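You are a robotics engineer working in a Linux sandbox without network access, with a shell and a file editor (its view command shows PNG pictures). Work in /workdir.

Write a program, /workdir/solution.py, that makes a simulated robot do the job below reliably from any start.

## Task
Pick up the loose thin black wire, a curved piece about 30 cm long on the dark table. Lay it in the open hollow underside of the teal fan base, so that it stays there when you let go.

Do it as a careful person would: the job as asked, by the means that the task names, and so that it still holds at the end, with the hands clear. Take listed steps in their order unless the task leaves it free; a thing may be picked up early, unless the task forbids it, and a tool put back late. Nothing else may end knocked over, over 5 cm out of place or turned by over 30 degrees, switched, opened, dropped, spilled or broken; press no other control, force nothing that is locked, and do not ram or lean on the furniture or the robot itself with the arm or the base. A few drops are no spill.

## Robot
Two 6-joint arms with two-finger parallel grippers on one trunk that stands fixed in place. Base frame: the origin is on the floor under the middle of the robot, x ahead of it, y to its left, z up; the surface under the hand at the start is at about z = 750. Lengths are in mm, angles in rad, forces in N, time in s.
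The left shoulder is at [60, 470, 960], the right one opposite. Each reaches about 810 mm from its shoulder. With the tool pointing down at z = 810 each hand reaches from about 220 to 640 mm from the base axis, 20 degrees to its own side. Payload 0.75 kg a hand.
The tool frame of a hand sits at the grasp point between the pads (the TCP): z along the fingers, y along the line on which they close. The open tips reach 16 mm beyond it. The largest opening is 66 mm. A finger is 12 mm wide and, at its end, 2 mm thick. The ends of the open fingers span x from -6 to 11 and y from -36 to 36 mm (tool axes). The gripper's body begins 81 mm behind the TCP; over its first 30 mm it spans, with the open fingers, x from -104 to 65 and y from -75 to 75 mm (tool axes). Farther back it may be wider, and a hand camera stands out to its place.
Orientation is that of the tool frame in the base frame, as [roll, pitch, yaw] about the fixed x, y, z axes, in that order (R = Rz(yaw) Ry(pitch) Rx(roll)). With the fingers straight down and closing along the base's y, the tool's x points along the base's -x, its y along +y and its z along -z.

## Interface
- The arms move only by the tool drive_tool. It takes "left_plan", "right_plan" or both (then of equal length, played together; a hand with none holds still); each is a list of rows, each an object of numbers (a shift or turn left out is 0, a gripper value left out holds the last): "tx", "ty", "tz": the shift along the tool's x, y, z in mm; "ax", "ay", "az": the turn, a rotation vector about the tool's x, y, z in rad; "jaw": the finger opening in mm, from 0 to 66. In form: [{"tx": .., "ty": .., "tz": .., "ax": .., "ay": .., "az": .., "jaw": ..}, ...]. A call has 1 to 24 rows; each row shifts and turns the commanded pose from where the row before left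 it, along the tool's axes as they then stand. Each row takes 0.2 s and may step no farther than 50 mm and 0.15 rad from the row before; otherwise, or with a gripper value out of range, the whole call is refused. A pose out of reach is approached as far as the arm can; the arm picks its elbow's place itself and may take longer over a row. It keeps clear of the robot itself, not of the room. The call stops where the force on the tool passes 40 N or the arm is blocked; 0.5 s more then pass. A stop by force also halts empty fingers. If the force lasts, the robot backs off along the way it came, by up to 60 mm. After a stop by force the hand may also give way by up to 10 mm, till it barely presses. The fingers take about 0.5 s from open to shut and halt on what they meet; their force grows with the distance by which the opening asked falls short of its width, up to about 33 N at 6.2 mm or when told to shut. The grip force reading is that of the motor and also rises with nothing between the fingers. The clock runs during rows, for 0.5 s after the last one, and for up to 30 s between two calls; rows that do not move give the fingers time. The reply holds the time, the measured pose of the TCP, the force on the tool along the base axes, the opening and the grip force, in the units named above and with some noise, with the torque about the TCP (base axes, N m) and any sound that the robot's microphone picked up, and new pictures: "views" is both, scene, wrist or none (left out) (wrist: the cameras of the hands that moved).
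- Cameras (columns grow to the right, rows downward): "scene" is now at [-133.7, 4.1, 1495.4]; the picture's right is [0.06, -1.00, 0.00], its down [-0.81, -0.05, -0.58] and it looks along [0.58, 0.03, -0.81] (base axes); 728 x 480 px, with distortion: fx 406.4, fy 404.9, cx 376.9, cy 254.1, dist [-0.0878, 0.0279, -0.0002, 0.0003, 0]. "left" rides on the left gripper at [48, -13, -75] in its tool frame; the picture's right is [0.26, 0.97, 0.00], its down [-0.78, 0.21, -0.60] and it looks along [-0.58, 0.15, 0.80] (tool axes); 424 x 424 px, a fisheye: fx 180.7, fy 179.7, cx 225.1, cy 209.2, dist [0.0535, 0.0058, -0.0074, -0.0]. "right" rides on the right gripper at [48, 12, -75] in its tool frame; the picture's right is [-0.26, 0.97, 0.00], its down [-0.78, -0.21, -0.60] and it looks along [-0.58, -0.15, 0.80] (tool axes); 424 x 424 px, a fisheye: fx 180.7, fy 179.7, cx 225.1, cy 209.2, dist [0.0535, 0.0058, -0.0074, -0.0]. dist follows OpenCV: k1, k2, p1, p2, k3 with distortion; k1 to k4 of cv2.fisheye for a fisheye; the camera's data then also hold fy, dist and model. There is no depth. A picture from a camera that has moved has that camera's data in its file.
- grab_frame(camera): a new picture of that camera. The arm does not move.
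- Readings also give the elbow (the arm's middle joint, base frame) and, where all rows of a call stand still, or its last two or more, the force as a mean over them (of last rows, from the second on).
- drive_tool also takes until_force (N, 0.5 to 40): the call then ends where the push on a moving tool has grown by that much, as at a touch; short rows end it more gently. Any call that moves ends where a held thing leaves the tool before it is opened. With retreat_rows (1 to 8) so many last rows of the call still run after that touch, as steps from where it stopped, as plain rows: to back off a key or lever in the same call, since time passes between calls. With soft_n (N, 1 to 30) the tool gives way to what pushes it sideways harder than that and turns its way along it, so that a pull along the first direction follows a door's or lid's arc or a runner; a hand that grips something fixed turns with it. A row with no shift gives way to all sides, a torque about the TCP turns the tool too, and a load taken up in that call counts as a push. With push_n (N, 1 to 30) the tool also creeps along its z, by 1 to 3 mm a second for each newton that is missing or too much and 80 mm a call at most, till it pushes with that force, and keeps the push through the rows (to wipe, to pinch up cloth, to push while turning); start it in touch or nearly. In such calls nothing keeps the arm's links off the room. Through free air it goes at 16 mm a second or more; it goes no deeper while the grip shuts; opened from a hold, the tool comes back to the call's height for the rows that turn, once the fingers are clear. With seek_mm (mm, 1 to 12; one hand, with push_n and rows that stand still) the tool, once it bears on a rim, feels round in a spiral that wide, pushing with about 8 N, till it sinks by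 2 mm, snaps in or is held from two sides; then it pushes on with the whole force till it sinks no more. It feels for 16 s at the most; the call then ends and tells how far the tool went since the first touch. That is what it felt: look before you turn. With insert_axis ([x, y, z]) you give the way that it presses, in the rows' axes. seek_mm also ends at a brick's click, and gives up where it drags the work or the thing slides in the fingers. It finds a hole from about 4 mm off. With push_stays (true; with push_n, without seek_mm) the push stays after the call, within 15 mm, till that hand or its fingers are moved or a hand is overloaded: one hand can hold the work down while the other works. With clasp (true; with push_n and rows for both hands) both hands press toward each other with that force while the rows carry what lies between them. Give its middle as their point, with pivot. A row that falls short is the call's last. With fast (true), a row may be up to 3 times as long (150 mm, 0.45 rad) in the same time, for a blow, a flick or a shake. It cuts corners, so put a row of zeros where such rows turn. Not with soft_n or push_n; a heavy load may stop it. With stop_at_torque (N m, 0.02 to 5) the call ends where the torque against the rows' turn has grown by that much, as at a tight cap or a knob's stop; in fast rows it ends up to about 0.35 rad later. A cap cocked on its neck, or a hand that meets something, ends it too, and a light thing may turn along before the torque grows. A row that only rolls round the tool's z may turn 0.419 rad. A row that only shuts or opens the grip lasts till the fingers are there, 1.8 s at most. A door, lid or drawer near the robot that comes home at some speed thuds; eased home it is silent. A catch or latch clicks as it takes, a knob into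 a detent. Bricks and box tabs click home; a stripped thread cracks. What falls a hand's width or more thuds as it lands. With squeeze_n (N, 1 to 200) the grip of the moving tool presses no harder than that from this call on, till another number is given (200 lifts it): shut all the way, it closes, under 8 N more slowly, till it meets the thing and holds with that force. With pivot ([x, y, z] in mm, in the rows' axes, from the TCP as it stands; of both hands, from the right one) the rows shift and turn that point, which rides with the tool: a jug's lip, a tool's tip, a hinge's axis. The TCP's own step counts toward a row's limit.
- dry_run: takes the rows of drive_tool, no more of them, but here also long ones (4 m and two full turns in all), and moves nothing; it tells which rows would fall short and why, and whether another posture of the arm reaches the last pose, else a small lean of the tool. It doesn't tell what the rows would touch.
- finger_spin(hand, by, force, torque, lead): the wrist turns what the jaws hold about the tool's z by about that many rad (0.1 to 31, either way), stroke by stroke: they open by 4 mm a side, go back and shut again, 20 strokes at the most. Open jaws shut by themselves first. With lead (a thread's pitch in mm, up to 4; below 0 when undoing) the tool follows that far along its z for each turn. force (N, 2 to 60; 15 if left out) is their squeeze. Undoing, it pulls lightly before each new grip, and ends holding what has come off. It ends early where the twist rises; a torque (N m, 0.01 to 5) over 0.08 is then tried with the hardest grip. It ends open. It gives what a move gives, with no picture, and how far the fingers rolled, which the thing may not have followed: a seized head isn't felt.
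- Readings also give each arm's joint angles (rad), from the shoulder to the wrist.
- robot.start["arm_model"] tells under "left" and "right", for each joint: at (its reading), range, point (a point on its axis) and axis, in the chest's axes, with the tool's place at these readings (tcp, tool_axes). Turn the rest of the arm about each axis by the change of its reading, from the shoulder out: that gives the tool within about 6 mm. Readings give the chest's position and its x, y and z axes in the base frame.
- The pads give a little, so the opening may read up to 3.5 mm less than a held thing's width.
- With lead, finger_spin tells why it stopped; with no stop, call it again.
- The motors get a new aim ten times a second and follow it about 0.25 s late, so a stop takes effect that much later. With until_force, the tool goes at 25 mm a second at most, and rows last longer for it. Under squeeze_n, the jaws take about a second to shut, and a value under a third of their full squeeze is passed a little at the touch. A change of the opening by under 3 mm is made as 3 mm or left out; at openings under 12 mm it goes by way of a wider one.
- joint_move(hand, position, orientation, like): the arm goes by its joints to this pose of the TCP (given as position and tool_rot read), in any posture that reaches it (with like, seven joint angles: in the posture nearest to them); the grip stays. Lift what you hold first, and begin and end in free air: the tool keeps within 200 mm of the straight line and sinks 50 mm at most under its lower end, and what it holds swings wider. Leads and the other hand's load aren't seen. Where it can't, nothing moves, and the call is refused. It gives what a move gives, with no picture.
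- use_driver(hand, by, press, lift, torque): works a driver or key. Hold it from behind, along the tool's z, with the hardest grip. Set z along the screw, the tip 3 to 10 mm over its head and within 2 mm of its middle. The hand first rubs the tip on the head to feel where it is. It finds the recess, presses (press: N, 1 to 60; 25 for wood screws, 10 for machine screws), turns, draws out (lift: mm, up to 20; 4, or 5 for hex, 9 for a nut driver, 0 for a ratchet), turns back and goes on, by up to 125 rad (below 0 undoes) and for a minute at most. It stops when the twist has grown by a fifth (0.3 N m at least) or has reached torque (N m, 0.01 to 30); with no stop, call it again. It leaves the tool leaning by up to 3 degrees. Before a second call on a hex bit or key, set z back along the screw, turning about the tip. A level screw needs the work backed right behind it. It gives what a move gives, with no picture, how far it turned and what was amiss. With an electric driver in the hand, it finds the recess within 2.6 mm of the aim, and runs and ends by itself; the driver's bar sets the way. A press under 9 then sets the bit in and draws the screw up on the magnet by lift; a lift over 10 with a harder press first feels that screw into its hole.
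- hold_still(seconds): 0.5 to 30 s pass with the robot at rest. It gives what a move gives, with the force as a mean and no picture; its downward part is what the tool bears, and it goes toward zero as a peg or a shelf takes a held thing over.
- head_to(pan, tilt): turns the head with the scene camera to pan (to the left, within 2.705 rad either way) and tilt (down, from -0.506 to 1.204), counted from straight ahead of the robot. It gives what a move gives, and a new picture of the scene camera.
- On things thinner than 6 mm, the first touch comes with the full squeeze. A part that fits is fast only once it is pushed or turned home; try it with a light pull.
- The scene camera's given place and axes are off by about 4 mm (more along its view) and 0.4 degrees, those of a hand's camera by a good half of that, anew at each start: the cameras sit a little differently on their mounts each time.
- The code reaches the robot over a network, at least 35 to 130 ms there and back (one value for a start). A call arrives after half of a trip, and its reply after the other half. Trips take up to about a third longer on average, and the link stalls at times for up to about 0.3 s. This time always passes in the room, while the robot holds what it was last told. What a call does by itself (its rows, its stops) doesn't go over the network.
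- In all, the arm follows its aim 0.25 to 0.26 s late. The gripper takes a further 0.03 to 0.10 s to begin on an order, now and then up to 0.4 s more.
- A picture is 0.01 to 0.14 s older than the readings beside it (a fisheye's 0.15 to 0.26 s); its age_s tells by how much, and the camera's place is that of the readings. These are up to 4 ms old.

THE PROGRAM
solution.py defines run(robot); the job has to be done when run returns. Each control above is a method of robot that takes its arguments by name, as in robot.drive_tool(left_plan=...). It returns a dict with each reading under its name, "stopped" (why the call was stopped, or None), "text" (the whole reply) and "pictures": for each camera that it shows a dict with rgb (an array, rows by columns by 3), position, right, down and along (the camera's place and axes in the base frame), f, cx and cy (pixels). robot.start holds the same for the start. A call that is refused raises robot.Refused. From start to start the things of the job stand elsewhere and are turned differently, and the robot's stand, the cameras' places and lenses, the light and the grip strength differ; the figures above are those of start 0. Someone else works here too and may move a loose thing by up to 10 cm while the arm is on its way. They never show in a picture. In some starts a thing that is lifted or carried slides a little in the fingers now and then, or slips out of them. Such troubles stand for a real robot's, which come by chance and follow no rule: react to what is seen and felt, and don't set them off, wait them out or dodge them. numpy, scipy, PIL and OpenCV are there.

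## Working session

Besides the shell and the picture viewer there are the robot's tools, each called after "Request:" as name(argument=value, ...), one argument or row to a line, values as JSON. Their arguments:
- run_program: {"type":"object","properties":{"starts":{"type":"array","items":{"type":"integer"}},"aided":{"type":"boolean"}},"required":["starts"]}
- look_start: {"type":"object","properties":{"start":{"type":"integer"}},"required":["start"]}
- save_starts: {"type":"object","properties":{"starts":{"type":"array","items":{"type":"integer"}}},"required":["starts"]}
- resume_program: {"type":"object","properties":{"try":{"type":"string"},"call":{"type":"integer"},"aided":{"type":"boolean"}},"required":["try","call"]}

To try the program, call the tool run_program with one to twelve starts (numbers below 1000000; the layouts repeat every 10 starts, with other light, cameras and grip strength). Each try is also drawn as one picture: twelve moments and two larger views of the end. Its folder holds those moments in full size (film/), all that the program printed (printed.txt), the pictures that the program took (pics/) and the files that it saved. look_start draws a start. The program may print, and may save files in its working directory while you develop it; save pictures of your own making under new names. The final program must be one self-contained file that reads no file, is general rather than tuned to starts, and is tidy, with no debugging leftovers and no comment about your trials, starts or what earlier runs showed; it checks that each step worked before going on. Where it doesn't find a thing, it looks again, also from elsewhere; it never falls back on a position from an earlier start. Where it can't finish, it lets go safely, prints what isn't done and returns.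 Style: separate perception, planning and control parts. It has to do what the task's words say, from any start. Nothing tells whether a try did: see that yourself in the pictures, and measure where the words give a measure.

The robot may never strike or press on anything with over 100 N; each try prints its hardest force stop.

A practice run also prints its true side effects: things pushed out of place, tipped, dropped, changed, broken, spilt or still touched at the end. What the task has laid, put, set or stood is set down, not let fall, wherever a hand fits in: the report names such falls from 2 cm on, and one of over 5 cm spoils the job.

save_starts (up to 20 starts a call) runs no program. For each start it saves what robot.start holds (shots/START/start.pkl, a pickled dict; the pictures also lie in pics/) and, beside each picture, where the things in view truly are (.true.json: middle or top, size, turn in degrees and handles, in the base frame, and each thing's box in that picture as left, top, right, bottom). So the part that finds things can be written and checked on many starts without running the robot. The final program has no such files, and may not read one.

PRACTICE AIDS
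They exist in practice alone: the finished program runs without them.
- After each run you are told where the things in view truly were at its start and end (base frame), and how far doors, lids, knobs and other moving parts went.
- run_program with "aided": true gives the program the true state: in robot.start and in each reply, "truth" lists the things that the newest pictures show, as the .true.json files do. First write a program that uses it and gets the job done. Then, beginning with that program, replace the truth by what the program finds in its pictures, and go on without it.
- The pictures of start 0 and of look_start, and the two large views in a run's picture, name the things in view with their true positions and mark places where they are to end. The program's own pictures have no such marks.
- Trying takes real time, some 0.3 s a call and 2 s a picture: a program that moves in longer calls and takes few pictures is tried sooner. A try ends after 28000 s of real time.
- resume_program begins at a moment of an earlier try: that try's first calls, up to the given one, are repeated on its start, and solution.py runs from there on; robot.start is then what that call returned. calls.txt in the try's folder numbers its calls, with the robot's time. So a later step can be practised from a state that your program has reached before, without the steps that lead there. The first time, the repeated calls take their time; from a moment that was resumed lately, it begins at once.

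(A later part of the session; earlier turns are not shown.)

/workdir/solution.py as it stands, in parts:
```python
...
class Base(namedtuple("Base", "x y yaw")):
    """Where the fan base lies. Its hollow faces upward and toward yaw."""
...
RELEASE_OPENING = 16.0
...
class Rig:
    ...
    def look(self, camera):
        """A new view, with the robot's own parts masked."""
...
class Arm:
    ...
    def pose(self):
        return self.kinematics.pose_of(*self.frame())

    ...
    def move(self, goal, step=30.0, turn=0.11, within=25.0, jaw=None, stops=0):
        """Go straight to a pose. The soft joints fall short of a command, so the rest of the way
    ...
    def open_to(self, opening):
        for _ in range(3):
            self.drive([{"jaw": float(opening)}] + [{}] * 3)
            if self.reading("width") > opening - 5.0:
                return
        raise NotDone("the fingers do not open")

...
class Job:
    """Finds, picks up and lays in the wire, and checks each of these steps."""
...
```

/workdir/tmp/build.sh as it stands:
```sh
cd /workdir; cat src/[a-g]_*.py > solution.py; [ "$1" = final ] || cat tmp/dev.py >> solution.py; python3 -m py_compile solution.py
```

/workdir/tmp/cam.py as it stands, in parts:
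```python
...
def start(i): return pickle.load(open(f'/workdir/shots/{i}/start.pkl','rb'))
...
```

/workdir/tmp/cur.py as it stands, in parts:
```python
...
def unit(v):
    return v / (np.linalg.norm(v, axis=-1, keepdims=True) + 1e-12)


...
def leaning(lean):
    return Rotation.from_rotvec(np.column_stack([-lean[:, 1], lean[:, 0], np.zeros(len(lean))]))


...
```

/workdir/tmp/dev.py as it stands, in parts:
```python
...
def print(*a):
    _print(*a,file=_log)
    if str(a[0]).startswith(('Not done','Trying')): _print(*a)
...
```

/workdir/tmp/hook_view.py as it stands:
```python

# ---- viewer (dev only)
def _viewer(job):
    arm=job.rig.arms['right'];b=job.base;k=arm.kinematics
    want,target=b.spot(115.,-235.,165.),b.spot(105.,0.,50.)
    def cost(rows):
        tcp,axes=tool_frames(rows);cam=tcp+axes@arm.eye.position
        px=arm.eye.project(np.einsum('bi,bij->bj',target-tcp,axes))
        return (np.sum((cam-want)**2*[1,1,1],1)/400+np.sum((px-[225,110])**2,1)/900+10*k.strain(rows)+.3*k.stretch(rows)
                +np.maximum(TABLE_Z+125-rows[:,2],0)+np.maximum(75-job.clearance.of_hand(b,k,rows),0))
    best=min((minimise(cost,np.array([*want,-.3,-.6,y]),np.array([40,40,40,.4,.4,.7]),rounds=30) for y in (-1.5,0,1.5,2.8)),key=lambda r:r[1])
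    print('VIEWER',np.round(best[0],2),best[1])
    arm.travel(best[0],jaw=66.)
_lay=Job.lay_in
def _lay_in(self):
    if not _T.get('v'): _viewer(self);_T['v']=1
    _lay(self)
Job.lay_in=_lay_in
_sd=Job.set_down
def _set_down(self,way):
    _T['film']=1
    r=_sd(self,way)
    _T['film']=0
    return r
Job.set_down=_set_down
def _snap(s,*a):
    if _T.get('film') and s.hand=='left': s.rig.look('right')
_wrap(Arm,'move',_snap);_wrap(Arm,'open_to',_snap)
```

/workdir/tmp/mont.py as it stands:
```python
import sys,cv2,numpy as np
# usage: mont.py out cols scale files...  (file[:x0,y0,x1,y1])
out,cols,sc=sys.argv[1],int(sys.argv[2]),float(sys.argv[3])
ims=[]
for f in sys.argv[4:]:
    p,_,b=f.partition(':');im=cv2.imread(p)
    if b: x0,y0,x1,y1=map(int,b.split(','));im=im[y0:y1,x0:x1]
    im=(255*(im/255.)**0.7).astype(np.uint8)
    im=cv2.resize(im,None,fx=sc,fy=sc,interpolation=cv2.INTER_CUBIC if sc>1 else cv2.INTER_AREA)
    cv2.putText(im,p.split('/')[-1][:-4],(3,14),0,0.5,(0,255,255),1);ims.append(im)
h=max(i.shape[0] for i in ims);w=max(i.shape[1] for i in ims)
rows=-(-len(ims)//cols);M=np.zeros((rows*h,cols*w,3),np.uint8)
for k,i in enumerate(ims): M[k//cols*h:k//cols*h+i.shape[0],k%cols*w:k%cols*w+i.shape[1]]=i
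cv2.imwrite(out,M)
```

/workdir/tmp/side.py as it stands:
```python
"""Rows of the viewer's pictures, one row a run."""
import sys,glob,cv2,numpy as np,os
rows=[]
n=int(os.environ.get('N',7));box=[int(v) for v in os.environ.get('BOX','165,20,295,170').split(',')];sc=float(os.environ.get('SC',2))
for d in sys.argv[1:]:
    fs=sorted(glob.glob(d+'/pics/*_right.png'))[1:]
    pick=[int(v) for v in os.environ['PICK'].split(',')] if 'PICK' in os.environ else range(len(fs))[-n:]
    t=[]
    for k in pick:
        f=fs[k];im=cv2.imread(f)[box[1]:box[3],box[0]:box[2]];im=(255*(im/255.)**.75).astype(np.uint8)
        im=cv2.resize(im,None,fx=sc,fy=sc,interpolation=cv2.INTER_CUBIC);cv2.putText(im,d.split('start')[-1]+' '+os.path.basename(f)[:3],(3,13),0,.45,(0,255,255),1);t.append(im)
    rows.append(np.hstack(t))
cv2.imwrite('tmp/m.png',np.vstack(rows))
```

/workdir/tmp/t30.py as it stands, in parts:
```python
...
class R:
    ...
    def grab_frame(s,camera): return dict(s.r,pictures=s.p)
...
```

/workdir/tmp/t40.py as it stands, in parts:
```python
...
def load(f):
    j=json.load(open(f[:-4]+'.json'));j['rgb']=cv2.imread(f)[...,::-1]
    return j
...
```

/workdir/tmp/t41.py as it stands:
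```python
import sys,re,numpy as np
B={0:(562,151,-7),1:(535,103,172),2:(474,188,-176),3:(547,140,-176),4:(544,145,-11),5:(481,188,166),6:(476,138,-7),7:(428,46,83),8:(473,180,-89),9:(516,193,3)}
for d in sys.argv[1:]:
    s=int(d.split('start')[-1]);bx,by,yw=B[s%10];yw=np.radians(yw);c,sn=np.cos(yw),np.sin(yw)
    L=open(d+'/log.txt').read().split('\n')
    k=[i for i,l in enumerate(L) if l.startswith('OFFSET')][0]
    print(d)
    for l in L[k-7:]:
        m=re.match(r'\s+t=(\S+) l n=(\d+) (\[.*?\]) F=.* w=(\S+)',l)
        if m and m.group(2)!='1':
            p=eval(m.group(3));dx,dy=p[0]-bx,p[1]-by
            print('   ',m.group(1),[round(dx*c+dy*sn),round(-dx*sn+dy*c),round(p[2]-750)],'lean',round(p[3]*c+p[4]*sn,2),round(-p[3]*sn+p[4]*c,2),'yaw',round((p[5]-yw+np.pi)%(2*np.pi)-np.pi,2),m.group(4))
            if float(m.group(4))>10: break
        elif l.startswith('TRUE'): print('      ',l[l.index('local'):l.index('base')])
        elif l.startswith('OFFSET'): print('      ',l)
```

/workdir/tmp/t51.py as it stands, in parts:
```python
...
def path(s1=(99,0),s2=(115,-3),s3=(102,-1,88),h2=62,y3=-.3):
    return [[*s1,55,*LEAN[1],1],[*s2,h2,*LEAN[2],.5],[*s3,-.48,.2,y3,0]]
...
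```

```bash
cd /workdir && python3 tmp/t41.py runs/048_start6164 runs/049_start144 | cut -c1-110; grep TRUE runs/048_start6164/log.txt | tail -1; grep TRUE runs/049_start144/log.txt | tail -1; PICK=1,2,3,4,5,6,-1 BOX=175,40,295,160 SC=2.2 python3 tmp/side.py runs/048_start* runs/049_start*; python3 - <<'E'
import json,numpy as np
for d,fs in (('runs/046_start6164',('042','049','066')),('runs/048_start6164',None)):
    import glob
    for f in sorted(glob.glob(d+'/pics/*_left.json')): print(d,f[-13:],json.load(open(f))['position'])
E
```

```text
runs/048_start6164
       local [71, 5, 262] [[81, 43, 156], [81, 43, 156], [55, 0, 326], [80, -6, 235]] 348.0 
       OFFSET (array([-9. ,  3.6, -5. ]), array([0.5, 1.2, 0.5]))
    74.8 [104, -2, 285] lean -0.83 0.47 yaw -0.01 1.4
    75.8 [110, -2, 265] lean -0.82 0.46 yaw 0.0 1.4
       local [120, 3, 177] [[127, 44, 71], [127, 44, 71], [103, -3, 241], [127, -7, 152]] 263.0 
       OFFSET (array([-9. ,  3.4, -2.2]), array([0.3, 0.9, 0.3]))
    80.3 [113, -2, 228] lean -0.73 0.46 yaw 0.0 1.4
       local [120, 2, 140] [[130, 43, 34], [130, 43, 34], [104, -3, 203], [127, -8, 115]] 226.0 
    82.2 [119, -2, 197] lean -0.64 0.47 yaw -0.01 1.4
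       local [124, -1, 111] [[133, 42, 11], [133, 42, 11], [109, -3, 167], [131, -14, 82]] 196.0 
    84.1 [122, -2, 166] lean -0.57 0.45 yaw -0.02 1.4
       local [123, -8, 87] [[138, 42, 16], [138, 42, 16], [108, -6, 76], [127, -32, 62]] 166.0 
    85.7 [120, 2, 143] lean -0.55 0.36 yaw -0.1 1.4
       local [123, -9, 69] [[133, 42, 22], [133, 42, 22], [127, -41, 53], [129, -41, 41]] 141.0 
    87.4 [116, -1, 116] lean -0.53 0.26 yaw -0.2 1.4
       local [118, -14, 51] [[128, 41, 23], [128, 41, 23], [117, -53, 43], [124, -50, 24]] 115.0 
    89.1 [111, 0, 89] lean -0.52 0.16 yaw -0.3 1.4
       local [112, -18, 38] [[121, 41, 18], [121, 41, 18], [99, -54, 31], [123, -47, 13]] 88.0 
       local [112, -18, 38] [[121, 41, 18], [121, 41, 18], [99, -54, 31], [123, -47, 13]] 88.0 
    90.9 [112, -1, 88] lean -0.52 0.16 yaw -0.3 15.5
runs/049_start144
       local [70, 1, 253] [[81, 44, 153], [81, 44, 153], [54, -5, 308], [77, -6, 234]] 337.0 
       OFFSET (array([-5.6,  6.6, -6.3]), array([0.8, 1.4, 0.4]))
    81.7 [101, -4, 276] lean -0.82 0.49 yaw -0.04 1.7
    82.7 [106, -5, 256] lean -0.8 0.49 yaw -0.03 1.7
       local [116, -2, 170] [[128, 41, 70], [128, 41, 70], [100, -7, 227], [123, -11, 150]] 253.0 
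       OFFSET (array([-6.7,  6.4, -4.4]), array([0.4, 1. , 0.2]))
    87.1 [114, -7, 223] lean -0.72 0.48 yaw -0.04 1.7
       local [120, -5, 136] [[134, 35, 35], [134, 35, 35], [105, -10, 192], [127, -14, 114]] 220.0 
    89.0 [119, -5, 192] lean -0.62 0.49 yaw -0.06 1.7
       local [122, -6, 107] [[135, 35, 10], [135, 35, 10], [108, -10, 154], [129, -18, 84]] 190.0 
    91.0 [122, -8, 161] lean -0.54 0.5 yaw -0.06 1.7
       local [123, -14, 82] [[135, 38, 14], [135, 38, 14], [107, -16, 59], [130, -37, 57]] 159.0 
    92.7 [121, -4, 142] lean -0.54 0.4 yaw -0.14 1.7
       local [123, -14, 68] [[135, 35, 19], [135, 35, 19], [128, -43, 56], [129, -44, 44]] 140.0 
    94.4 [116, -5, 115] lean -0.53 0.3 yaw -0.23 1.7
       local [117, -19, 50] [[132, 35, 23], [132, 35, 23], [117, -55, 46], [123, -53, 26]] 113.0 
    96.1 [110, -4, 86] lean -0.5 0.19 yaw -0.31 1.7
       local [111, -22, 36] [[122, 34, 17], [122, 34, 17], [99, -56, 31], [123, -51, 13]] 84.0 
       local [111, -22, 36] [[122, 34, 17], [122, 34, 17], [99, -56, 31], [123, -51, 13]] 84.0 
    97.7 [110, -4, 85] lean -0.5 0.19 yaw -0.31 15.8
TRUE look 17 left [640.0, 109.0, 783.0] local [101, -17, 33] [[132, -38, 12], [117, 39, 17], [55, 9, 61], [107, -57, 31]] 62.0 base [544.0, 145.0, 785.0] -11.0
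TRUE look 17 left [644.0, 103.0, 783.0] local [106, -22, 33] [[130, -42, 12], [120, 33, 17], [76, 4, 60], [104, -59, 28]] 72.0 base [544.0, 145.0, 785.0] -11.0
runs/046_start6164 000_left.json [335.4, 436.2, 1143.7]
runs/046_start6164 007_left.json [217.2, 221.8, 985.9]
runs/046_start6164 018_left.json [267.8, 313.1, 899.9]
runs/046_start6164 020_left.json [265.1, 314.5, 862.1]
runs/046_start6164 042_left.json [513.2, 169.8, 1127.6]
runs/046_start6164 049_left.json [556.3, 158.0, 1055.6]
runs/046_start6164 066_left.json [584.5, 162.8, 978.9]
runs/046_start6164 068_left.json [584.5, 162.3, 980.2]
runs/046_start6164 069_left.json [584.5, 162.3, 980.3]
runs/046_start6164 070_left.json [584.5, 162.3, 980.3]
runs/048_start6164 045_left.json [513.2, 169.8, 1127.6]
runs/048_start6164 046_left.json [513.2, 169.8, 1127.6]
runs/048_start6164 058_left.json [509.0, 165.5, 1126.0]
runs/048_start6164 065_left.json [557.5, 157.0, 1040.2]
runs/048_start6164 080_left.json [570.1, 153.9, 892.8]
runs/048_start6164 094_left.json [579.3, 158.8, 963.5]
runs/048_start6164 097_left.json [579.7, 159.3, 964.6]
```

View /workdir/tmp/m.png

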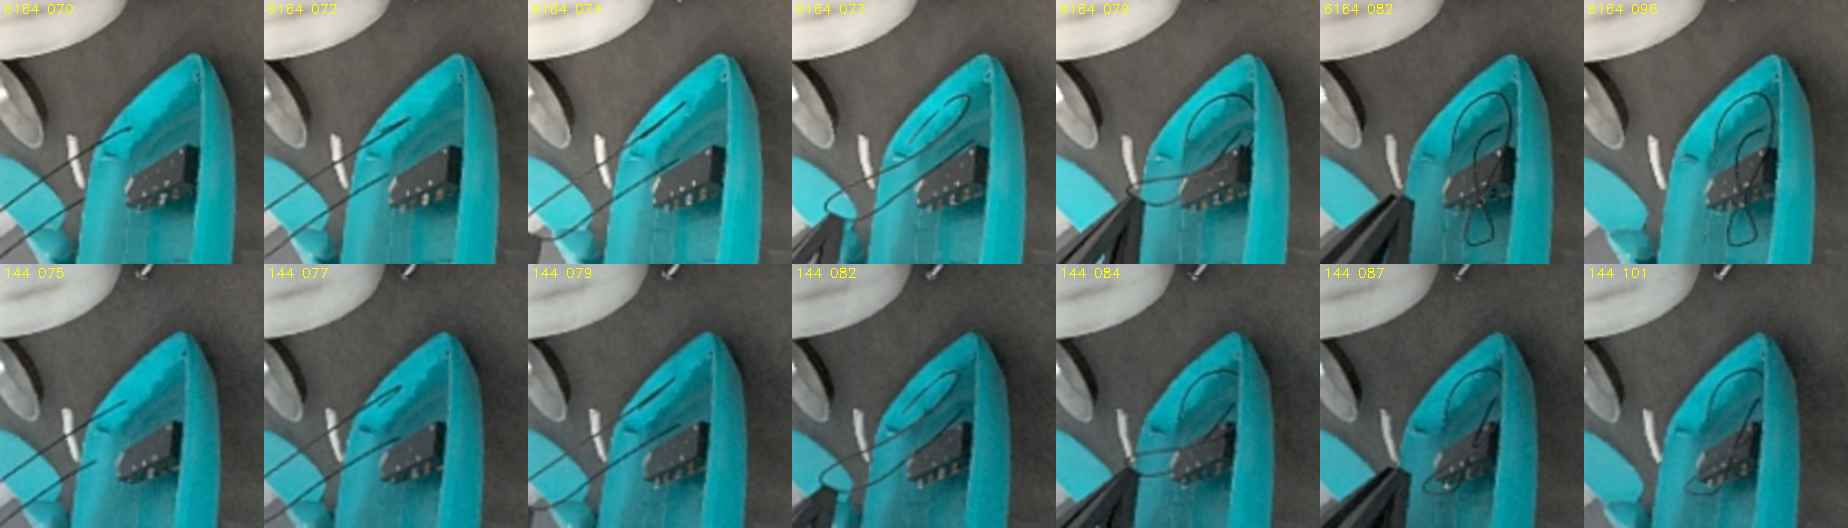

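```bash
cd /workdir && cat > tmp/hook_res2.py <<'E'

def run(robot):
    pics = {c: robot.grab_frame(camera=c)["pictures"][c] for c in ("left", "right", "scene")}
    robot.start["pictures"].update(pics)
    job = Job(robot)
    job.arm = arm = job.rig.arms["left"]
    job.base = b = Base(544.0, 145.0, np.radians(-11.0))
    _T['b']={'centre':[544.,145.,785.],'yaw':-11.}
    _viewer(job);job.rig.look('right');p=arm.pose()
    c,s=np.cos(b.yaw),np.sin(b.yaw);_print('tips',np.round([(p[0]-544)*c+(p[1]-145)*s,-(p[0]-544)*s+(p[1]-145)*c,p[2]-750]),np.round(p[3:],2))
    arm.open_to(RELEASE_OPENING);job.rig.look('right')
    for k in (1,2,3):
        arm.move(p+k*np.array([3.,0,25,0,.08,.1]),step=8.,turn=.04,within=12.);job.rig.look('right')
E
sh tmp/build.sh && cat tmp/hook_view.py tmp/hook_res2.py >> solution.py && python3 -m py_compile solution.py
```

```text
(no output)
```

Request:
resume_program(
  try="runs/046_start6164",
  call=49,
  aided=true,
)

```text
start 6164: the program ran to its end; ended at 89 s after 16 calls; force stops 0; side effects: none; picture: runs/050_start6164/film.png
truly, at the start (base frame, mm): black wire middle [250.0, 233.0, 751.0]; fan base middle [544.0, 145.0, 785.0], turned -11.0 degrees; yellow screwdriver middle [574.0, -418.0, 758.0], turned -51.0 degrees; capacitor middle [619.0, -442.0, 761.0], turned -14.0 degrees; insulating tape middle [490.0, 610.0, 759.0], turned -90.0 degrees; pliers middle [321.0, 642.0, 758.0], turned 0.0 degrees; guard nut middle [703.0, -525.0, 757.0], turned -90.0 degrees; bottom plate middle [721.0, -642.0, 798.0], turned -83.0 degrees; rear guard middle [704.0, -687.0, 815.0], turned -90.0 degrees; paint brush middle [560.0, 705.0, 757.0], turned 7.0 degrees; swing knob middle [616.0, -185.0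, 758.0], turned -95.0 degrees
truly, at the end (base frame, mm): black wire middle [639.0, 107.0, 783.0]; fan base middle [544.0, 145.0, 785.0], turned -11.0 degrees; speed switch middle [628.0, 123.0, 789.0], turned -11.0 degrees; switch screw middle [638.0, 171.0, 783.0], turned -11.0 degrees; low key middle [617.0, 135.0, 770.0], slid to -0.0 (shut 0.0, open 6.0); off key middle [620.0, 153.0, 770.0], slid to -0.0 (shut 0.0, open 6.0); medium key middle [613.0, 117.0, 770.0], slid to -0.0 (shut 0.0, open 6.0); high key middle [609.0, 99.0, 770.0], slid to -0.0 (shut 0.0, open 6.0); front cover middle [628.0, -94.0, 765.0], turned -74.0 degrees; motor cowl middle [781.0, 4.0, 811.0], turned 29.0 degrees; motor screw middle [713.0, 43.0, 752.0], turned 25.0 degrees; long screw middle [721.0, -76.0, 753.0], turned 165.0 degrees; swing knob middle [616.0, -185.0, 758.0], turned -95.0 degrees; tilt joint middle [724.0, -133.0, 762.0], turned 89.0 degrees; wing bolt middle [690.0, -184.0, 755.0], turned -16.0 degrees; swing link middle [728.0, 296.0, 751.0], turned -65.0 degrees
truly, parts that move: low key slides from 0 (shut) to 6 (open) mm: -0 at the start, -0 to -0 on the way, -0 at the end; off key slides from 0 (shut) to 6 (open) mm: -0 at the start, -0 to -0 on the way, -0 at the end; medium key slides from 0 (shut) to 6 (open) mm: -0 at the start, -0 to -0 on the way, -0 at the end; high key slides from 0 (shut) to 6 (open) mm: -0 at the start, -0 to -0 on the way, -0 at the end
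tips [112.  -3.  82.] [-0.43  0.3  -0.52]
```

```bash
cd /workdir && grep TRUE runs/050_start6164/log.txt | cut -c1-150; PICK=0,1,2,3,4 BOX=175,40,295,160 SC=3 python3 tmp/side.py runs/050_start*
```

```text
TRUE look 1 right [648.0, 103.0, 787.0] local [110, -21, 37] [[152, 29, 34], [152, 29, 34], [92, -58, 35], [92, -59, 29]] 81.0 base [544.0, 145.0, 785
TRUE look 2 left [648.0, 103.0, 787.0] local [110, -21, 37] [[152, 29, 34], [152, 29, 34], [92, -58, 35], [92, -59, 29]] 81.0 base [544.0, 145.0, 785.
TRUE look 3 right [639.0, 107.0, 783.0] local [101, -19, 33] [[127, 42, 27], [127, 42, 27], [91, -58, 36], [94, -59, 25]] 74.0 base [544.0, 145.0, 785
TRUE look 4 right [639.0, 107.0, 783.0] local [101, -19, 33] [[127, 42, 27], [127, 42, 27], [91, -58, 36], [94, -59, 25]] 74.0 base [544.0, 145.0, 785
TRUE look 5 right [639.0, 107.0, 783.0] local [101, -19, 33] [[127, 42, 27], [127, 42, 27], [91, -58, 36], [94, -59, 25]] 74.0 base [544.0, 145.0, 785
TRUE look 6 right [639.0, 107.0, 783.0] local [101, -19, 33] [[127, 42, 27], [127, 42, 27], [91, -58, 36], [94, -59, 25]] 74.0 base [544.0, 145.0, 785
```

View /workdir/tmp/m.png

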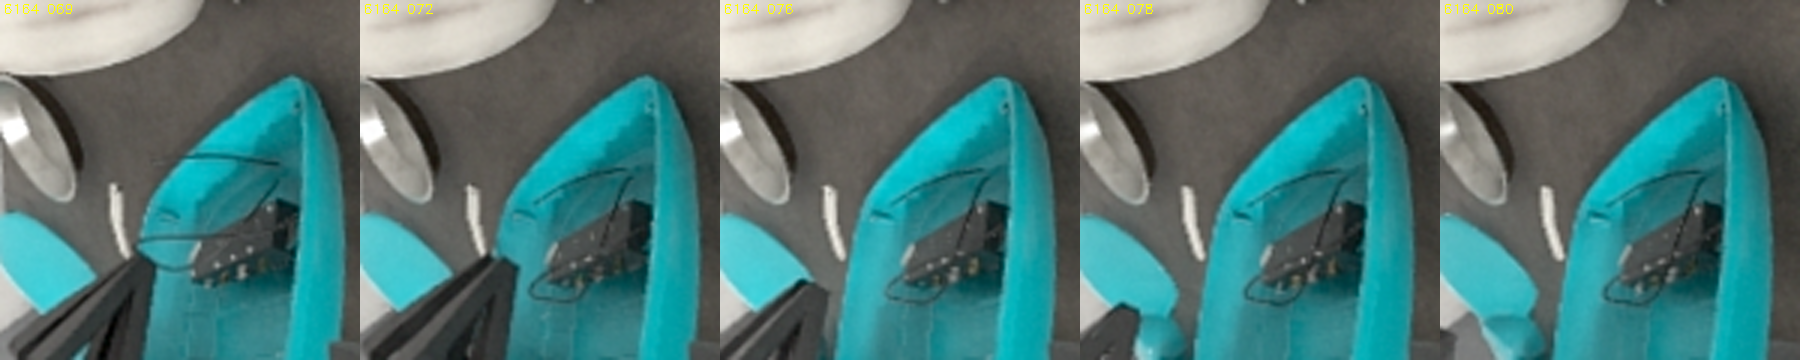

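```bash
cd /workdir && sed -i 's/^    arm.open_to(RELEASE_OPENING);job.rig.look(.right.)/    _print(arm.reading("width"));return/' tmp/hook_res2.py && sh tmp/build.sh && cat tmp/hook_view.py tmp/hook_res2.py >> solution.py && sed -i "s/    _viewer(job);job.rig.look('right');p=arm.pose()/    job.rig.look('left');_viewer(job);job.rig.look('right');p=arm.pose()/" solution.py && python3 -m py_compile solution.py
```

```text
(no output)
```

Request:
resume_program(
  try="runs/046_start6164",
  call=51,
  aided=true,
)

```text
start 6164: the program ran to its end; ended at 84 s after 7 calls; force stops 0; side effects: none; picture: runs/051_start6164/film.png
truly, at the start (base frame, mm): black wire middle [250.0, 233.0, 751.0]; fan base middle [544.0, 145.0, 785.0], turned -11.0 degrees; yellow screwdriver middle [574.0, -418.0, 758.0], turned -51.0 degrees; capacitor middle [619.0, -442.0, 761.0], turned -14.0 degrees; insulating tape middle [490.0, 610.0, 759.0], turned -90.0 degrees; pliers middle [321.0, 642.0, 758.0], turned 0.0 degrees; guard nut middle [703.0, -525.0, 757.0], turned -90.0 degrees; bottom plate middle [721.0, -642.0, 798.0], turned -83.0 degrees; rear guard middle [704.0, -687.0, 815.0], turned -90.0 degrees; paint brush middle [560.0, 705.0, 757.0], turned 7.0 degrees; swing knob middle [616.0, -185.0, 758.0], turned -95.0 degrees
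truly, at the end (base frame, mm): black wire middle [648.0, 101.0, 788.0]; fan base middle [544.0, 145.0, 785.0], turned -11.0 degrees; speed switch middle [628.0, 123.0, 789.0], turned -11.0 degrees; switch screw middle [638.0, 171.0, 783.0], turned -11.0 degrees; low key middle [617.0, 135.0, 770.0], slid to -0.0 (shut 0.0, open 6.0); medium key middle [613.0, 117.0, 770.0], slid to -0.0 (shut 0.0, open 6.0); off key middle [620.0, 153.0, 770.0], slid to -0.0 (shut 0.0, open 6.0); high key middle [609.0, 99.0, 770.0], slid to -0.0 (shut 0.0, open 6.0); motor screw middle [713.0, 43.0, 752.0], turned 25.0 degrees; motor cowl middle [781.0, 4.0, 811.0], turned 29.0 degrees; front cover middle [628.0, -94.0, 765.0], turned -74.0 degrees; swing link middle [728.0, 296.0, 751.0], turned -65.0 degrees; long screw middle [721.0, -76.0, 753.0], turned 165.0 degrees; swing knob middle [616.0, -185.0, 758.0], turned -95.0 degrees; tilt joint middle [724.0, -133.0, 762.0], turned 89.0 degrees; wing bolt middle [690.0, -184.0, 755.0], turned -16.0 degrees
truly, parts that move: low key slides from 0 (shut) to 6 (open) mm: -0 at the start, -0 to -0 on the way, -0 at the end; off key slides from 0 (shut) to 6 (open) mm: -0 at the start, -0 to -0 on the way, -0 at the end; medium key slides from 0 (shut) to 6 (open) mm: -0 at the start, -0 to -0 on the way, -0 at the end; high key slides from 0 (shut) to 6 (open) mm: -0 at the start, -0 to -0 on the way, -0 at the end
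tips [113.  -4.  86.] [-0.43  0.3  -0.52]
15.5
```

```bash
cd /workdir && grep TRUE runs/051_start6164/log.txt | cut -c1-150; PICK=0,-1 BOX=165,20,305,160 SC=3 python3 tmp/side.py runs/051_start*
```

```text
TRUE look 1 left [648.0, 102.0, 788.0] local [110, -22, 38] [[155, 26, 34], [155, 26, 34], [95, -60, 28], [95, -60, 28]] 87.0 base [544.0, 145.0, 785.
TRUE look 2 right [648.0, 101.0, 788.0] local [110, -23, 38] [[155, 26, 34], [155, 26, 34], [96, -61, 28], [96, -61, 28]] 87.0 base [544.0, 145.0, 785
```

View /workdir/tmp/m.png

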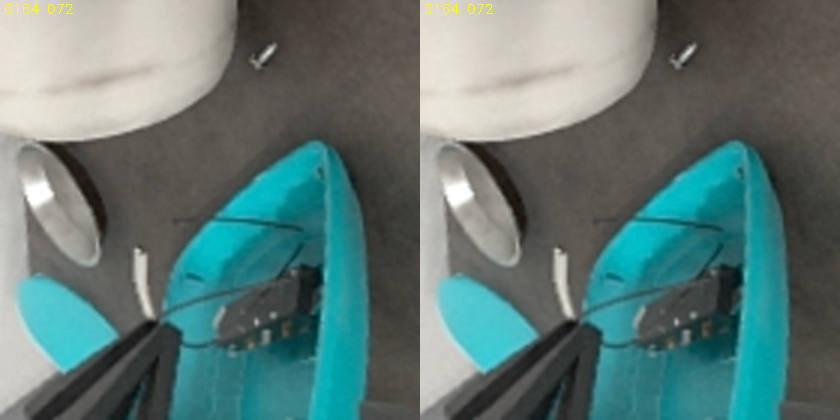

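```bash
cd /workdir && cat > tmp/hook_res3.py <<'E'

def run(robot):
    pics = {c: robot.grab_frame(camera=c)["pictures"][c] for c in ("left", "right", "scene")}
    robot.start["pictures"].update(pics)
    job = Job(robot)
    job.arm = arm = job.rig.arms["left"]
    job.base = b = Base(544.0, 145.0, np.radians(-11.0))
    _T['b']={'centre':[544.,145.,785.],'yaw':-11.}
    job.rig.look('left');job.rig.look('right')
    for o in (26.,36.,50.):
        arm.open_to(o);job.rig.look('right');job.rig.look('left')
E
sh tmp/build.sh && cat tmp/hook_view.py tmp/hook_res3.py >> solution.py && python3 -m py_compile solution.py; tail -3 runs/051_start6164/calls.txt
```

```text
56 82.8 s drive_tool
57 84.2 s drive_tool
58 84.2 s grab_frame
```

Request:
resume_program(
  try="runs/051_start6164",
  call=58,
  aided=true,
)

```text
start 6164: the program ran to its end; ended at 90 s after 14 calls; force stops 0; side effects: none; picture: runs/052_start6164/film.png
truly, at the start (base frame, mm): black wire middle [250.0, 233.0, 751.0]; fan base middle [544.0, 145.0, 785.0], turned -11.0 degrees; yellow screwdriver middle [574.0, -418.0, 758.0], turned -51.0 degrees; capacitor middle [619.0, -442.0, 761.0], turned -14.0 degrees; insulating tape middle [490.0, 610.0, 759.0], turned -90.0 degrees; pliers middle [321.0, 642.0, 758.0], turned 0.0 degrees; guard nut middle [703.0, -525.0, 757.0], turned -90.0 degrees; bottom plate middle [721.0, -642.0, 798.0], turned -83.0 degrees; rear guard middle [704.0, -687.0, 815.0], turned -90.0 degrees; paint brush middle [560.0, 705.0, 757.0], turned 7.0 degrees; swing knob middle [616.0, -185.0, 758.0], turned -95.0 degrees
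truly, at the end (base frame, mm): black wire middle [648.0, 101.0, 788.0]; fan base middle [544.0, 145.0, 785.0], turned -11.0 degrees; speed switch middle [628.0, 123.0, 789.0], turned -11.0 degrees; switch screw middle [638.0, 171.0, 783.0], turned -11.0 degrees; low key middle [617.0, 135.0, 770.0], slid to -0.0 (shut 0.0, open 6.0); medium key middle [613.0, 117.0, 770.0], slid to -0.0 (shut 0.0, open 6.0); off key middle [620.0, 153.0, 770.0], slid to -0.0 (shut 0.0, open 6.0); high key middle [609.0, 99.0, 770.0], slid to -0.0 (shut 0.0, open 6.0); motor screw middle [713.0, 43.0, 752.0], turned 25.0 degrees; motor cowl middle [781.0, 4.0, 811.0], turned 29.0 degrees; front cover middle [628.0, -94.0, 765.0], turned -74.0 degrees; swing link middle [728.0, 296.0, 751.0], turned -65.0 degrees; swing knob middle [616.0, -185.0, 758.0], turned -95.0 degrees; tilt joint middle [724.0, -133.0, 762.0], turned 89.0 degrees; wing bolt middle [690.0, -184.0, 755.0], turned -16.0 degrees; steel screw dish middle [825.0, 285.0, 760.0], turned -90.0 degrees
truly, parts that move: low key slides from 0 (shut) to 6 (open) mm: -0 at the start, -0 to -0 on the way, -0 at the end; off key slides from 0 (shut) to 6 (open) mm: -0 at the start, -0 to -0 on the way, -0 at the end; medium key slides from 0 (shut) to 6 (open) mm: -0 at the start, -0 to -0 on the way, -0 at the end; high key slides from 0 (shut) to 6 (open) mm: -0 at the start, -0 to -0 on the way, -0 at the end
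```

```bash
cd /workdir && grep TRUE runs/052_start6164/log.txt | grep right | cut -c1-130; python3 tmp/mont.py tmp/m.png 4 3 $(for f in $(ls runs/052_start6164/pics/*_right.png | tail -4); do echo $f:165,30,305,170; done) $(for f in $(ls runs/052_start6164/pics/*_left.png | tail -4); do echo $f:155,70,295,210; done)
```

```text
TRUE look 2 right [648.0, 101.0, 788.0] local [110, -23, 38] [[155, 26, 34], [155, 26, 34], [96, -61, 28], [96, -61, 28]] 87.0 bas
TRUE look 3 right [648.0, 101.0, 788.0] local [110, -23, 38] [[155, 26, 34], [155, 26, 34], [95, -61, 28], [95, -61, 28]] 87.0 bas
TRUE look 5 right [648.0, 101.0, 788.0] local [110, -23, 38] [[155, 26, 34], [155, 26, 34], [95, -61, 28], [95, -61, 28]] 87.0 bas
TRUE look 7 right [648.0, 101.0, 788.0] local [110, -23, 38] [[155, 26, 34], [155, 26, 34], [95, -61, 28], [95, -61, 28]] 87.0 bas
```

View /workdir/tmp/m.png

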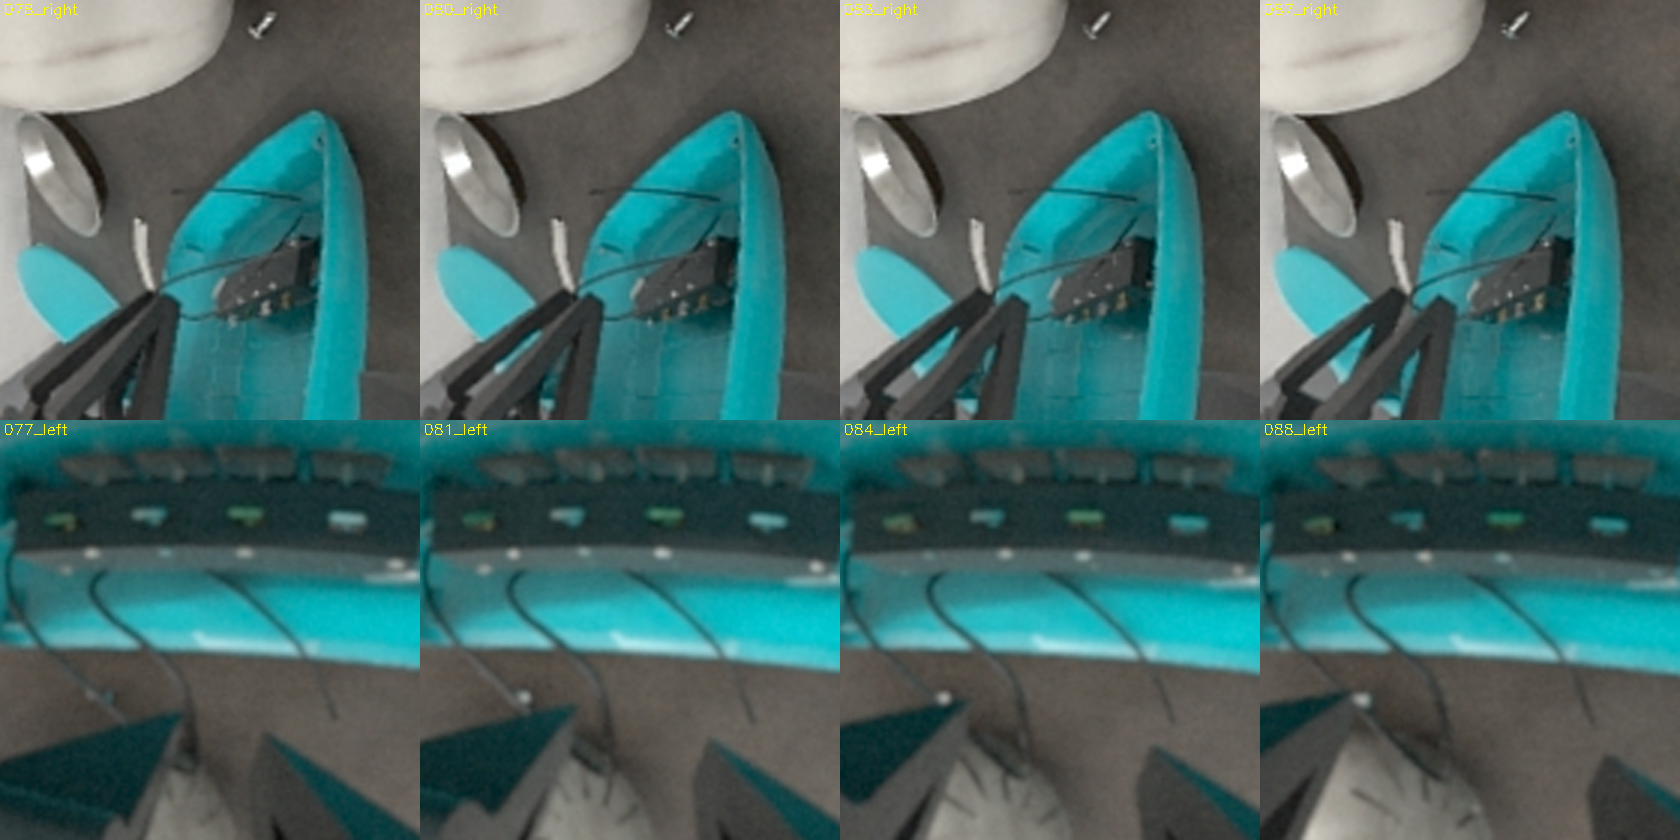

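```bash
cd /workdir && cat > tmp/hook_res4.py <<'E'

def run(robot):
    _T['b']={'centre':[544.,145.,785.],'yaw':-11.}
    r=robot.grab_frame(camera='left')
    Q=Rotation.from_euler('z',-11,degrees=True).as_matrix();f=lambda P:np.round((np.array(P)-[544,145,750])@Q).astype(int).tolist()
    for t in r['truth']:
        if t['name']=='black wire': _print(f(t['centre']),f(t['corners']),t['top_z']-750,'tcp',f(r['left_position']),r['left_tool_rot'])
E
sh tmp/build.sh && cat tmp/hook_res4.py >> solution.py && python3 -m py_compile solution.py
```

```text
(no output)
```

Request:
resume_program(
  try="runs/046_start6164",
  call=52,
  aided=true,
)

```text
start 6164: the program crashed; ended at 78 s after 1 calls; force stops 0; side effects: none; picture: runs/053_start6164/film.png
truly, at the start (base frame, mm): black wire middle [250.0, 233.0, 751.0]; fan base middle [544.0, 145.0, 785.0], turned -11.0 degrees; yellow screwdriver middle [574.0, -418.0, 758.0], turned -51.0 degrees; capacitor middle [619.0, -442.0, 761.0], turned -14.0 degrees; insulating tape middle [490.0, 610.0, 759.0], turned -90.0 degrees; pliers middle [321.0, 642.0, 758.0], turned 0.0 degrees; guard nut middle [703.0, -525.0, 757.0], turned -90.0 degrees; bottom plate middle [721.0, -642.0, 798.0], turned -83.0 degrees; rear guard middle [704.0, -687.0, 815.0], turned -90.0 degrees; paint brush middle [560.0, 705.0, 757.0], turned 7.0 degrees; swing knob middle [616.0, -185.0, 758.0], turned -95.0 degrees
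truly, at the end (base frame, mm): black wire middle [648.0, 101.0, 788.0]; fan base middle [544.0, 145.0, 785.0], turned -11.0 degrees; speed switch middle [628.0, 123.0, 789.0], turned -11.0 degrees; switch screw middle [638.0, 171.0, 783.0], turned -11.0 degrees; low key middle [617.0, 135.0, 770.0], slid to -0.0 (shut 0.0, open 6.0); off key middle [620.0, 153.0, 770.0], slid to -0.0 (shut 0.0, open 6.0); medium key middle [613.0, 117.0, 770.0], slid to -0.0 (shut 0.0, open 6.0); high key middle [609.0, 99.0, 770.0], slid to -0.0 (shut 0.0, open 6.0); motor cowl middle [781.0, 4.0, 811.0], turned 29.0 degrees; swing link middle [728.0, 296.0, 751.0], turned -65.0 degrees; front cover middle [628.0, -94.0, 765.0], turned -74.0 degrees; long screw middle [721.0, -76.0, 753.0], turned 165.0 degrees; steel screw dish middle [825.0, 285.0, 760.0], turned -90.0 degrees; tilt joint middle [724.0, -133.0, 762.0], turned 89.0 degrees; wing bolt middle [690.0, -184.0, 755.0], turned -16.0 degrees; yellow screwdriver middle [574.0, -418.0, 758.0], turned -51.0 degrees
truly, parts that move: low key slides from 0 (shut) to 6 (open) mm: -0 at the start, -0 to -0 on the way, -0 at the end; off key slides from 0 (shut) to 6 (open) mm: -0 at the start, -0 to -0 on the way, -0 at the end; medium key slides from 0 (shut) to 6 (open) mm: -0 at the start, -0 to -0 on the way, -0 at the end; high key slides from 0 (shut) to 6 (open) mm: -0 at the start, -0 to -0 on the way, -0 at the end
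Traceback (most recent call last):
  File "solution.py", line 1501, in run
    if t['name']=='black wire': _print(f(t['centre']),f(t['corners']),t['top_z']-750,'tcp',f(r['left_position']),r['left_tool_rot'])
                                                                                             ~^^^^^^^^^^^^^^^^^
KeyError: 'left_position'
```

```bash
cd /workdir && sed -i "s/f(r\['left_position'\]),r\['left_tool_rot'\]/f(robot.start['left_position']),robot.start['left_tool_rot'],robot.start['left_width']/" tmp/hook_res4.py && sh tmp/build.sh && cat tmp/hook_res4.py >> solution.py && python3 -m py_compile solution.py; python3 - <<'E'
import json,glob
for f in sorted(glob.glob('/workdir/runs/05[13]_start6164/pics/*_left.json'))[-9:]: print(f[-40:],json.load(open(f))['position'])
E
```

```text
ir/runs/051_start6164/pics/065_left.json [574.8, 155.1, 892.6]
ir/runs/051_start6164/pics/068_left.json [574.8, 155.1, 892.6]
ir/runs/053_start6164/pics/067_left.json [574.9, 155.8, 893.1]
```

Request:
resume_program(
  try="runs/046_start6164",
  call=53,
  aided=true,
)

```text
start 6164: the program ran to its end; ended at 80 s after 1 calls; force stops 0; side effects: none; picture: runs/054_start6164/film.png
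truly, at the start (base frame, mm): black wire middle [250.0, 233.0, 751.0]; fan base middle [544.0, 145.0, 785.0], turned -11.0 degrees; yellow screwdriver middle [574.0, -418.0, 758.0], turned -51.0 degrees; capacitor middle [619.0, -442.0, 761.0], turned -14.0 degrees; insulating tape middle [490.0, 610.0, 759.0], turned -90.0 degrees; pliers middle [321.0, 642.0, 758.0], turned 0.0 degrees; guard nut middle [703.0, -525.0, 757.0], turned -90.0 degrees; bottom plate middle [721.0, -642.0, 798.0], turned -83.0 degrees; rear guard middle [704.0, -687.0, 815.0], turned -90.0 degrees; paint brush middle [560.0, 705.0, 757.0], turned 7.0 degrees; swing knob middle [616.0, -185.0, 758.0], turned -95.0 degrees
truly, at the end (base frame, mm): black wire middle [678.0, 84.0, 763.0]; fan base middle [544.0, 145.0, 785.0], turned -11.0 degrees; speed switch middle [628.0, 123.0, 789.0], turned -11.0 degrees; switch screw middle [638.0, 171.0, 783.0], turned -11.0 degrees; low key middle [617.0, 135.0, 770.0], slid to -0.0 (shut 0.0, open 6.0); off key middle [620.0, 153.0, 770.0], slid to -0.0 (shut 0.0, open 6.0); medium key middle [613.0, 117.0, 770.0], slid to -0.0 (shut 0.0, open 6.0); high key middle [609.0, 99.0, 770.0], slid to -0.0 (shut 0.0, open 6.0); motor cowl middle [781.0, 4.0, 811.0], turned 29.0 degrees; swing link middle [728.0, 296.0, 751.0], turned -65.0 degrees; long screw middle [721.0, -76.0, 753.0], turned 165.0 degrees; front cover middle [628.0, -94.0, 765.0], turned -74.0 degrees; steel screw dish middle [825.0, 285.0, 760.0], turned -90.0 degrees; tilt joint middle [724.0, -133.0, 762.0], turned 89.0 degrees; yellow screwdriver middle [574.0, -418.0, 758.0], turned -51.0 degrees; plate screw middle [589.0, -155.0, 752.0], turned -130.0 degrees
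truly, parts that move: low key slides from 0 (shut) to 6 (open) mm: -0 at the start, -0 to -0 on the way, -0 at the end; off key slides from 0 (shut) to 6 (open) mm: -0 at the start, -0 to -0 on the way, -0 at the end; medium key slides from 0 (shut) to 6 (open) mm: -0 at the start, -0 to -0 on the way, -0 at the end; high key slides from 0 (shut) to 6 (open) mm: -0 at the start, -0 to -0 on the way, -0 at the end
[143, -34, 13] [[198, -43, 3], [163, 19, 28], [109, -11, 1], [120, -65, 21]] 28.0 tcp [110, 3, 132] [-2.883, 0.545, 2.834] 15.5
```

```bash
cd /workdir && export OMP_NUM_THREADS=1 OPENBLAS_NUM_THREADS=1 && cat > tmp/t53.py <<'E'
"""Collect the sequences of the viewer runs."""
import sys,glob,re;sys.path.insert(0,'tmp');from rod import *
B={0:(562,151,-7),4:(544,145,-11)}
out=[]
for d in [d for p in sys.argv[1:] for d in sorted(glob.glob(f'runs/{p}_start*'))]:
    b=B[int(d[-1])];yaw=np.radians(b[2]);Q=Rot.from_euler('z',yaw).as_matrix();f=lambda P:(np.array(P)-[b[0],b[1],750])@Q
    log=open(d+'/log.txt').read().split('\n')
    o=[x for x in log if x.startswith('OFFSET') and 'None' not in x][1]
    sh,tu=[np.array(x.split(','),float) for x in re.findall(r'array\(\[(.*?)\]',o)]
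    st=[]
    for fn in sorted(glob.glob(d+'/look*.pkl')):
        r,p,t=pickle.load(open(fn,'rb'))
        if 'right' not in p or r['left_position'][2]>1070: continue
        w=[x for x in t or [] if x['name']=='black wire']
        A=Rot.from_euler('xyz',r['left_tool_rot']).as_matrix();tip=np.array(r['left_position'])+16*A[:,2]+sh
        A=Q.T@Rot.from_rotvec(tu,degrees=True).as_matrix()@A;back=-A[:,2];lean=S.unit(back[:2])*np.arccos(back[2]);U=S.leaning(lean[None]).as_matrix()[0].T@A@S.FINGERS_DOWN
        st.append((r['left_width']<5,np.array([*f(tip),*lean,np.arctan2(U[1,0],U[0,0])]),f(w[0]['centre']),f(w[0]['corners']),w[0]['top_z']-750))
    held=[s for s in st if s[0]][-6:];free=[s for s in st if not s[0]][0]
    out.append(dict(name=d,path=np.array([s[1] for s in held]),mean=np.array([s[2] for s in held+[free]]),corners=np.array([s[3] for s in held+[free]]),top=np.array([s[4] for s in held+[free]])))
    print(d,held[0][1].round(2),(held[0][2]-held[0][1][:3]).round(),(held[0][3]-held[0][1][:3]).round().tolist(),round(held[0][4]-held[0][1][2]))
pickle.dump(out,open('tmp/seq.pkl','wb'))
E
python3 tmp/t53.py 047 048 049; python3 - <<'E'
import pickle
r,p,t=pickle.load(open('/workdir/runs/048_start6164/look05.pkl','rb'))
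print([x for x in t if x['name']=='black wire'])
import sys;sys.path.insert(0,'/workdir/tmp');from rod import *
print(ANG.round(2))
E
```

```text
runs/047_start144 [ 1.0305e+02 -2.7600e+00  2.4130e+02 -7.7000e-01  4.2000e-01 -4.0000e-02] [ 17.  -0. -85.] [[21.0, 38.0, -193.0], [21.0, 38.0, -193.0], [-0.0, -3.0, -16.0], [24.0, -11.0, -114.0]] 2
runs/047_start154 [107.89   9.24 209.83  -0.69   0.46  -0.  ] [  6. -10. -84.] [[16.0, 30.0, -171.0], [16.0, 30.0, -171.0], [-5.0, -15.0, -52.0], [13.0, -20.0, -92.0]] -3
runs/047_start6164 [ 1.0148e+02  4.1900e+00  2.1191e+02 -6.7000e-01  4.4000e-01  3.0000e-02] [ 12.  -5. -83.] [[25.0, -13.0, -84.0], [13.0, 35.0, -163.0], [13.0, 35.0, -163.0], [0.0, -10.0, -66.0]] -4
runs/048_start6164 [ 1.0341e+02  7.0000e-02  2.2542e+02 -7.1000e-01  4.5000e-01  1.0000e-02] [ 16.   2. -85.] [[27.0, 43.0, -191.0], [27.0, 43.0, -191.0], [0.0, -3.0, -22.0], [23.0, -8.0, -110.0]] 1
runs/049_start144 [ 1.0570e+02 -2.0100e+00  2.1814e+02 -7.0000e-01  4.7000e-01 -3.0000e-02] [ 14.  -3. -82.] [[28.0, 37.0, -183.0], [28.0, 37.0, -183.0], [-1.0, -8.0, -26.0], [21.0, -12.0, -104.0]] 2
[{'name': 'black wire', 'centre': [663.0, 114.0, 837.0], 'corners': [[687.0, 160.0, 766.0], [687.0, 160.0, 766.0], [649.0, 118.0, 826.0], [662.0, 89.0, 812.0]], 'top_z': 916.0}]
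[ 2.6   2.37  2.05  1.85  1.67  1.5   1.36  1.12  0.77  0.54  0.32  0.2
  0.1  -0.03  0.   -0.05 -0.04  0.04  0.14  0.18  0.16  0.04  0.02  0.02
 -0.03 -0.1  -0.17 -0.09]
```

```bash
cd /workdir && export OMP_NUM_THREADS=1 OPENBLAS_NUM_THREADS=1 && cat > tmp/t54.py <<'E'
import sys,time;sys.path.insert(0,'tmp');from rod import *
np.set_printoptions(suppress=True,linewidth=220)
R=pickle.load(open('tmp/seq.pkl','rb'));n=len(R)
r=np.random.default_rng(0);M=160
G=np.column_stack([r.uniform(12,45,M),r.uniform(25,70,M),r.uniform(.2,1.2,M),r.uniform(-.35,.25,M),r.uniform(.6,1.1,M)])
sg=np.array([215,190,185,212,203.])
path=np.array([x['path'] for x in R]);up=path[:,:1].copy();up[:,:,2]+=100;up[:,:,0]-=35;up[:,:,3]=-.82;path=np.concatenate([up,path],1)
pl=np.array([0,-.2,-.2,-.2,-.2])
rep=lambda a:np.repeat(a,n,0);til=lambda a:np.concatenate([a]*M)
X=lay(til(sg),np.ones(M*n,int),til(pl)+rep(G[:,3]),til(path),[1.5]+[1.0]*6,Le=rep(G[:,0]),Lf=rep(G[:,1]),mu=rep(G[:,2]),ang=ANG*rep(G[:,4])[:,None],after=1.0)[1:]
X=np.array(X).transpose(1,0,2,3).reshape(M,n,7,-1,3)
mean=np.array([x['mean'] for x in R]);C=np.array([x['corners'] for x in R])
em=X.mean(3)-mean
# distance of the true extreme points from the model's line
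d=np.linalg.norm(X[:,:,:,None]-C[None,:,:,:,None],axis=-1).min(-1)
sc=np.sqrt((em**2).sum(-1).mean((1,2)))+.5*np.sqrt((d**2).mean((1,2,3)))
for k in np.argsort(sc)[:10]: print(G[k].round(2),sc[k].round(1),'bias',em[k].mean(0)[[0,3,5,6]].round().tolist(),'d',d[k].mean((0,2)).round())
pickle.dump((G,sc,X),open('tmp/fit.pkl','wb'))
E
time python3 tmp/t54.py
```

```text
[16.8  57.02  0.84  0.05  0.72] 17.8 bias [[-10.0, 4.0, 0.0], [-4.0, 5.0, 0.0], [-2.0, 8.0, 2.0], [5.0, 10.0, 1.0]] d [12. 10. 11. 11. 15. 15. 13.]
[12.94 63.33  0.81 -0.07  0.99] 17.9 bias [[-10.0, 4.0, 1.0], [-2.0, 6.0, 1.0], [-2.0, 10.0, 0.0], [5.0, 12.0, 0.0]] d [ 9.  9. 10. 10. 11. 14. 12.]
[14.2  68.83  0.9  -0.19  1.02] 18.2 bias [[-10.0, 4.0, 2.0], [-4.0, 5.0, 3.0], [-4.0, 4.0, 4.0], [6.0, 8.0, -3.0]] d [ 9.  9. 11. 10. 13. 14. 16.]
[17.8  61.56  1.08 -0.12  1.04] 18.3 bias [[-10.0, 4.0, 1.0], [-5.0, 2.0, 5.0], [-4.0, 4.0, 5.0], [6.0, 9.0, -2.0]] d [ 9.  9. 11.  9. 12. 16. 15.]
[14.59 58.89  0.75 -0.33  0.64] 18.4 bias [[-10.0, 4.0, -0.0], [-4.0, 4.0, -0.0], [-4.0, 7.0, 2.0], [5.0, 10.0, 2.0]] d [14. 12. 12. 13. 16. 16. 14.]
[13.93 57.66  0.95 -0.19  1.03] 18.8 bias [[-10.0, 4.0, 0.0], [-4.0, 5.0, 1.0], [-1.0, 9.0, -2.0], [7.0, 11.0, -3.0]] d [10. 10. 11.  9. 12. 15. 16.]
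[19.61 66.07  0.72 -0.23  1.09] 19.2 bias [[-10.0, 4.0, 2.0], [-4.0, 5.0, 4.0], [-3.0, 4.0, 5.0], [8.0, 7.0, -4.0]] d [10.  9. 12. 12. 17. 19. 18.]
[19.98 56.57  1.04  0.    1.01] 19.3 bias [[-10.0, 4.0, 1.0], [-4.0, 1.0, 4.0], [-3.0, 4.0, 5.0], [6.0, 8.0, -5.0]] d [ 9.  9. 11.  9. 14. 19. 19.]
[23.36 47.67  0.9  -0.35  0.76] 19.6 bias [[-9.0, 3.0, 0.0], [-3.0, 1.0, 2.0], [-1.0, 3.0, 4.0], [8.0, 6.0, -2.0]] d [14. 13. 13. 14. 21. 22. 16.]
[19.45 59.54  0.68  0.05  1.06] 19.7 bias [[-10.0, 4.0, 1.0], [-3.0, 5.0, 2.0], [-0.0, 6.0, 3.0], [9.0, 9.0, -2.0]] d [ 9.  9. 11. 10. 14. 18. 15.]
real	1m1.569s
user	1m1.455s
sys	0m0.104s
```

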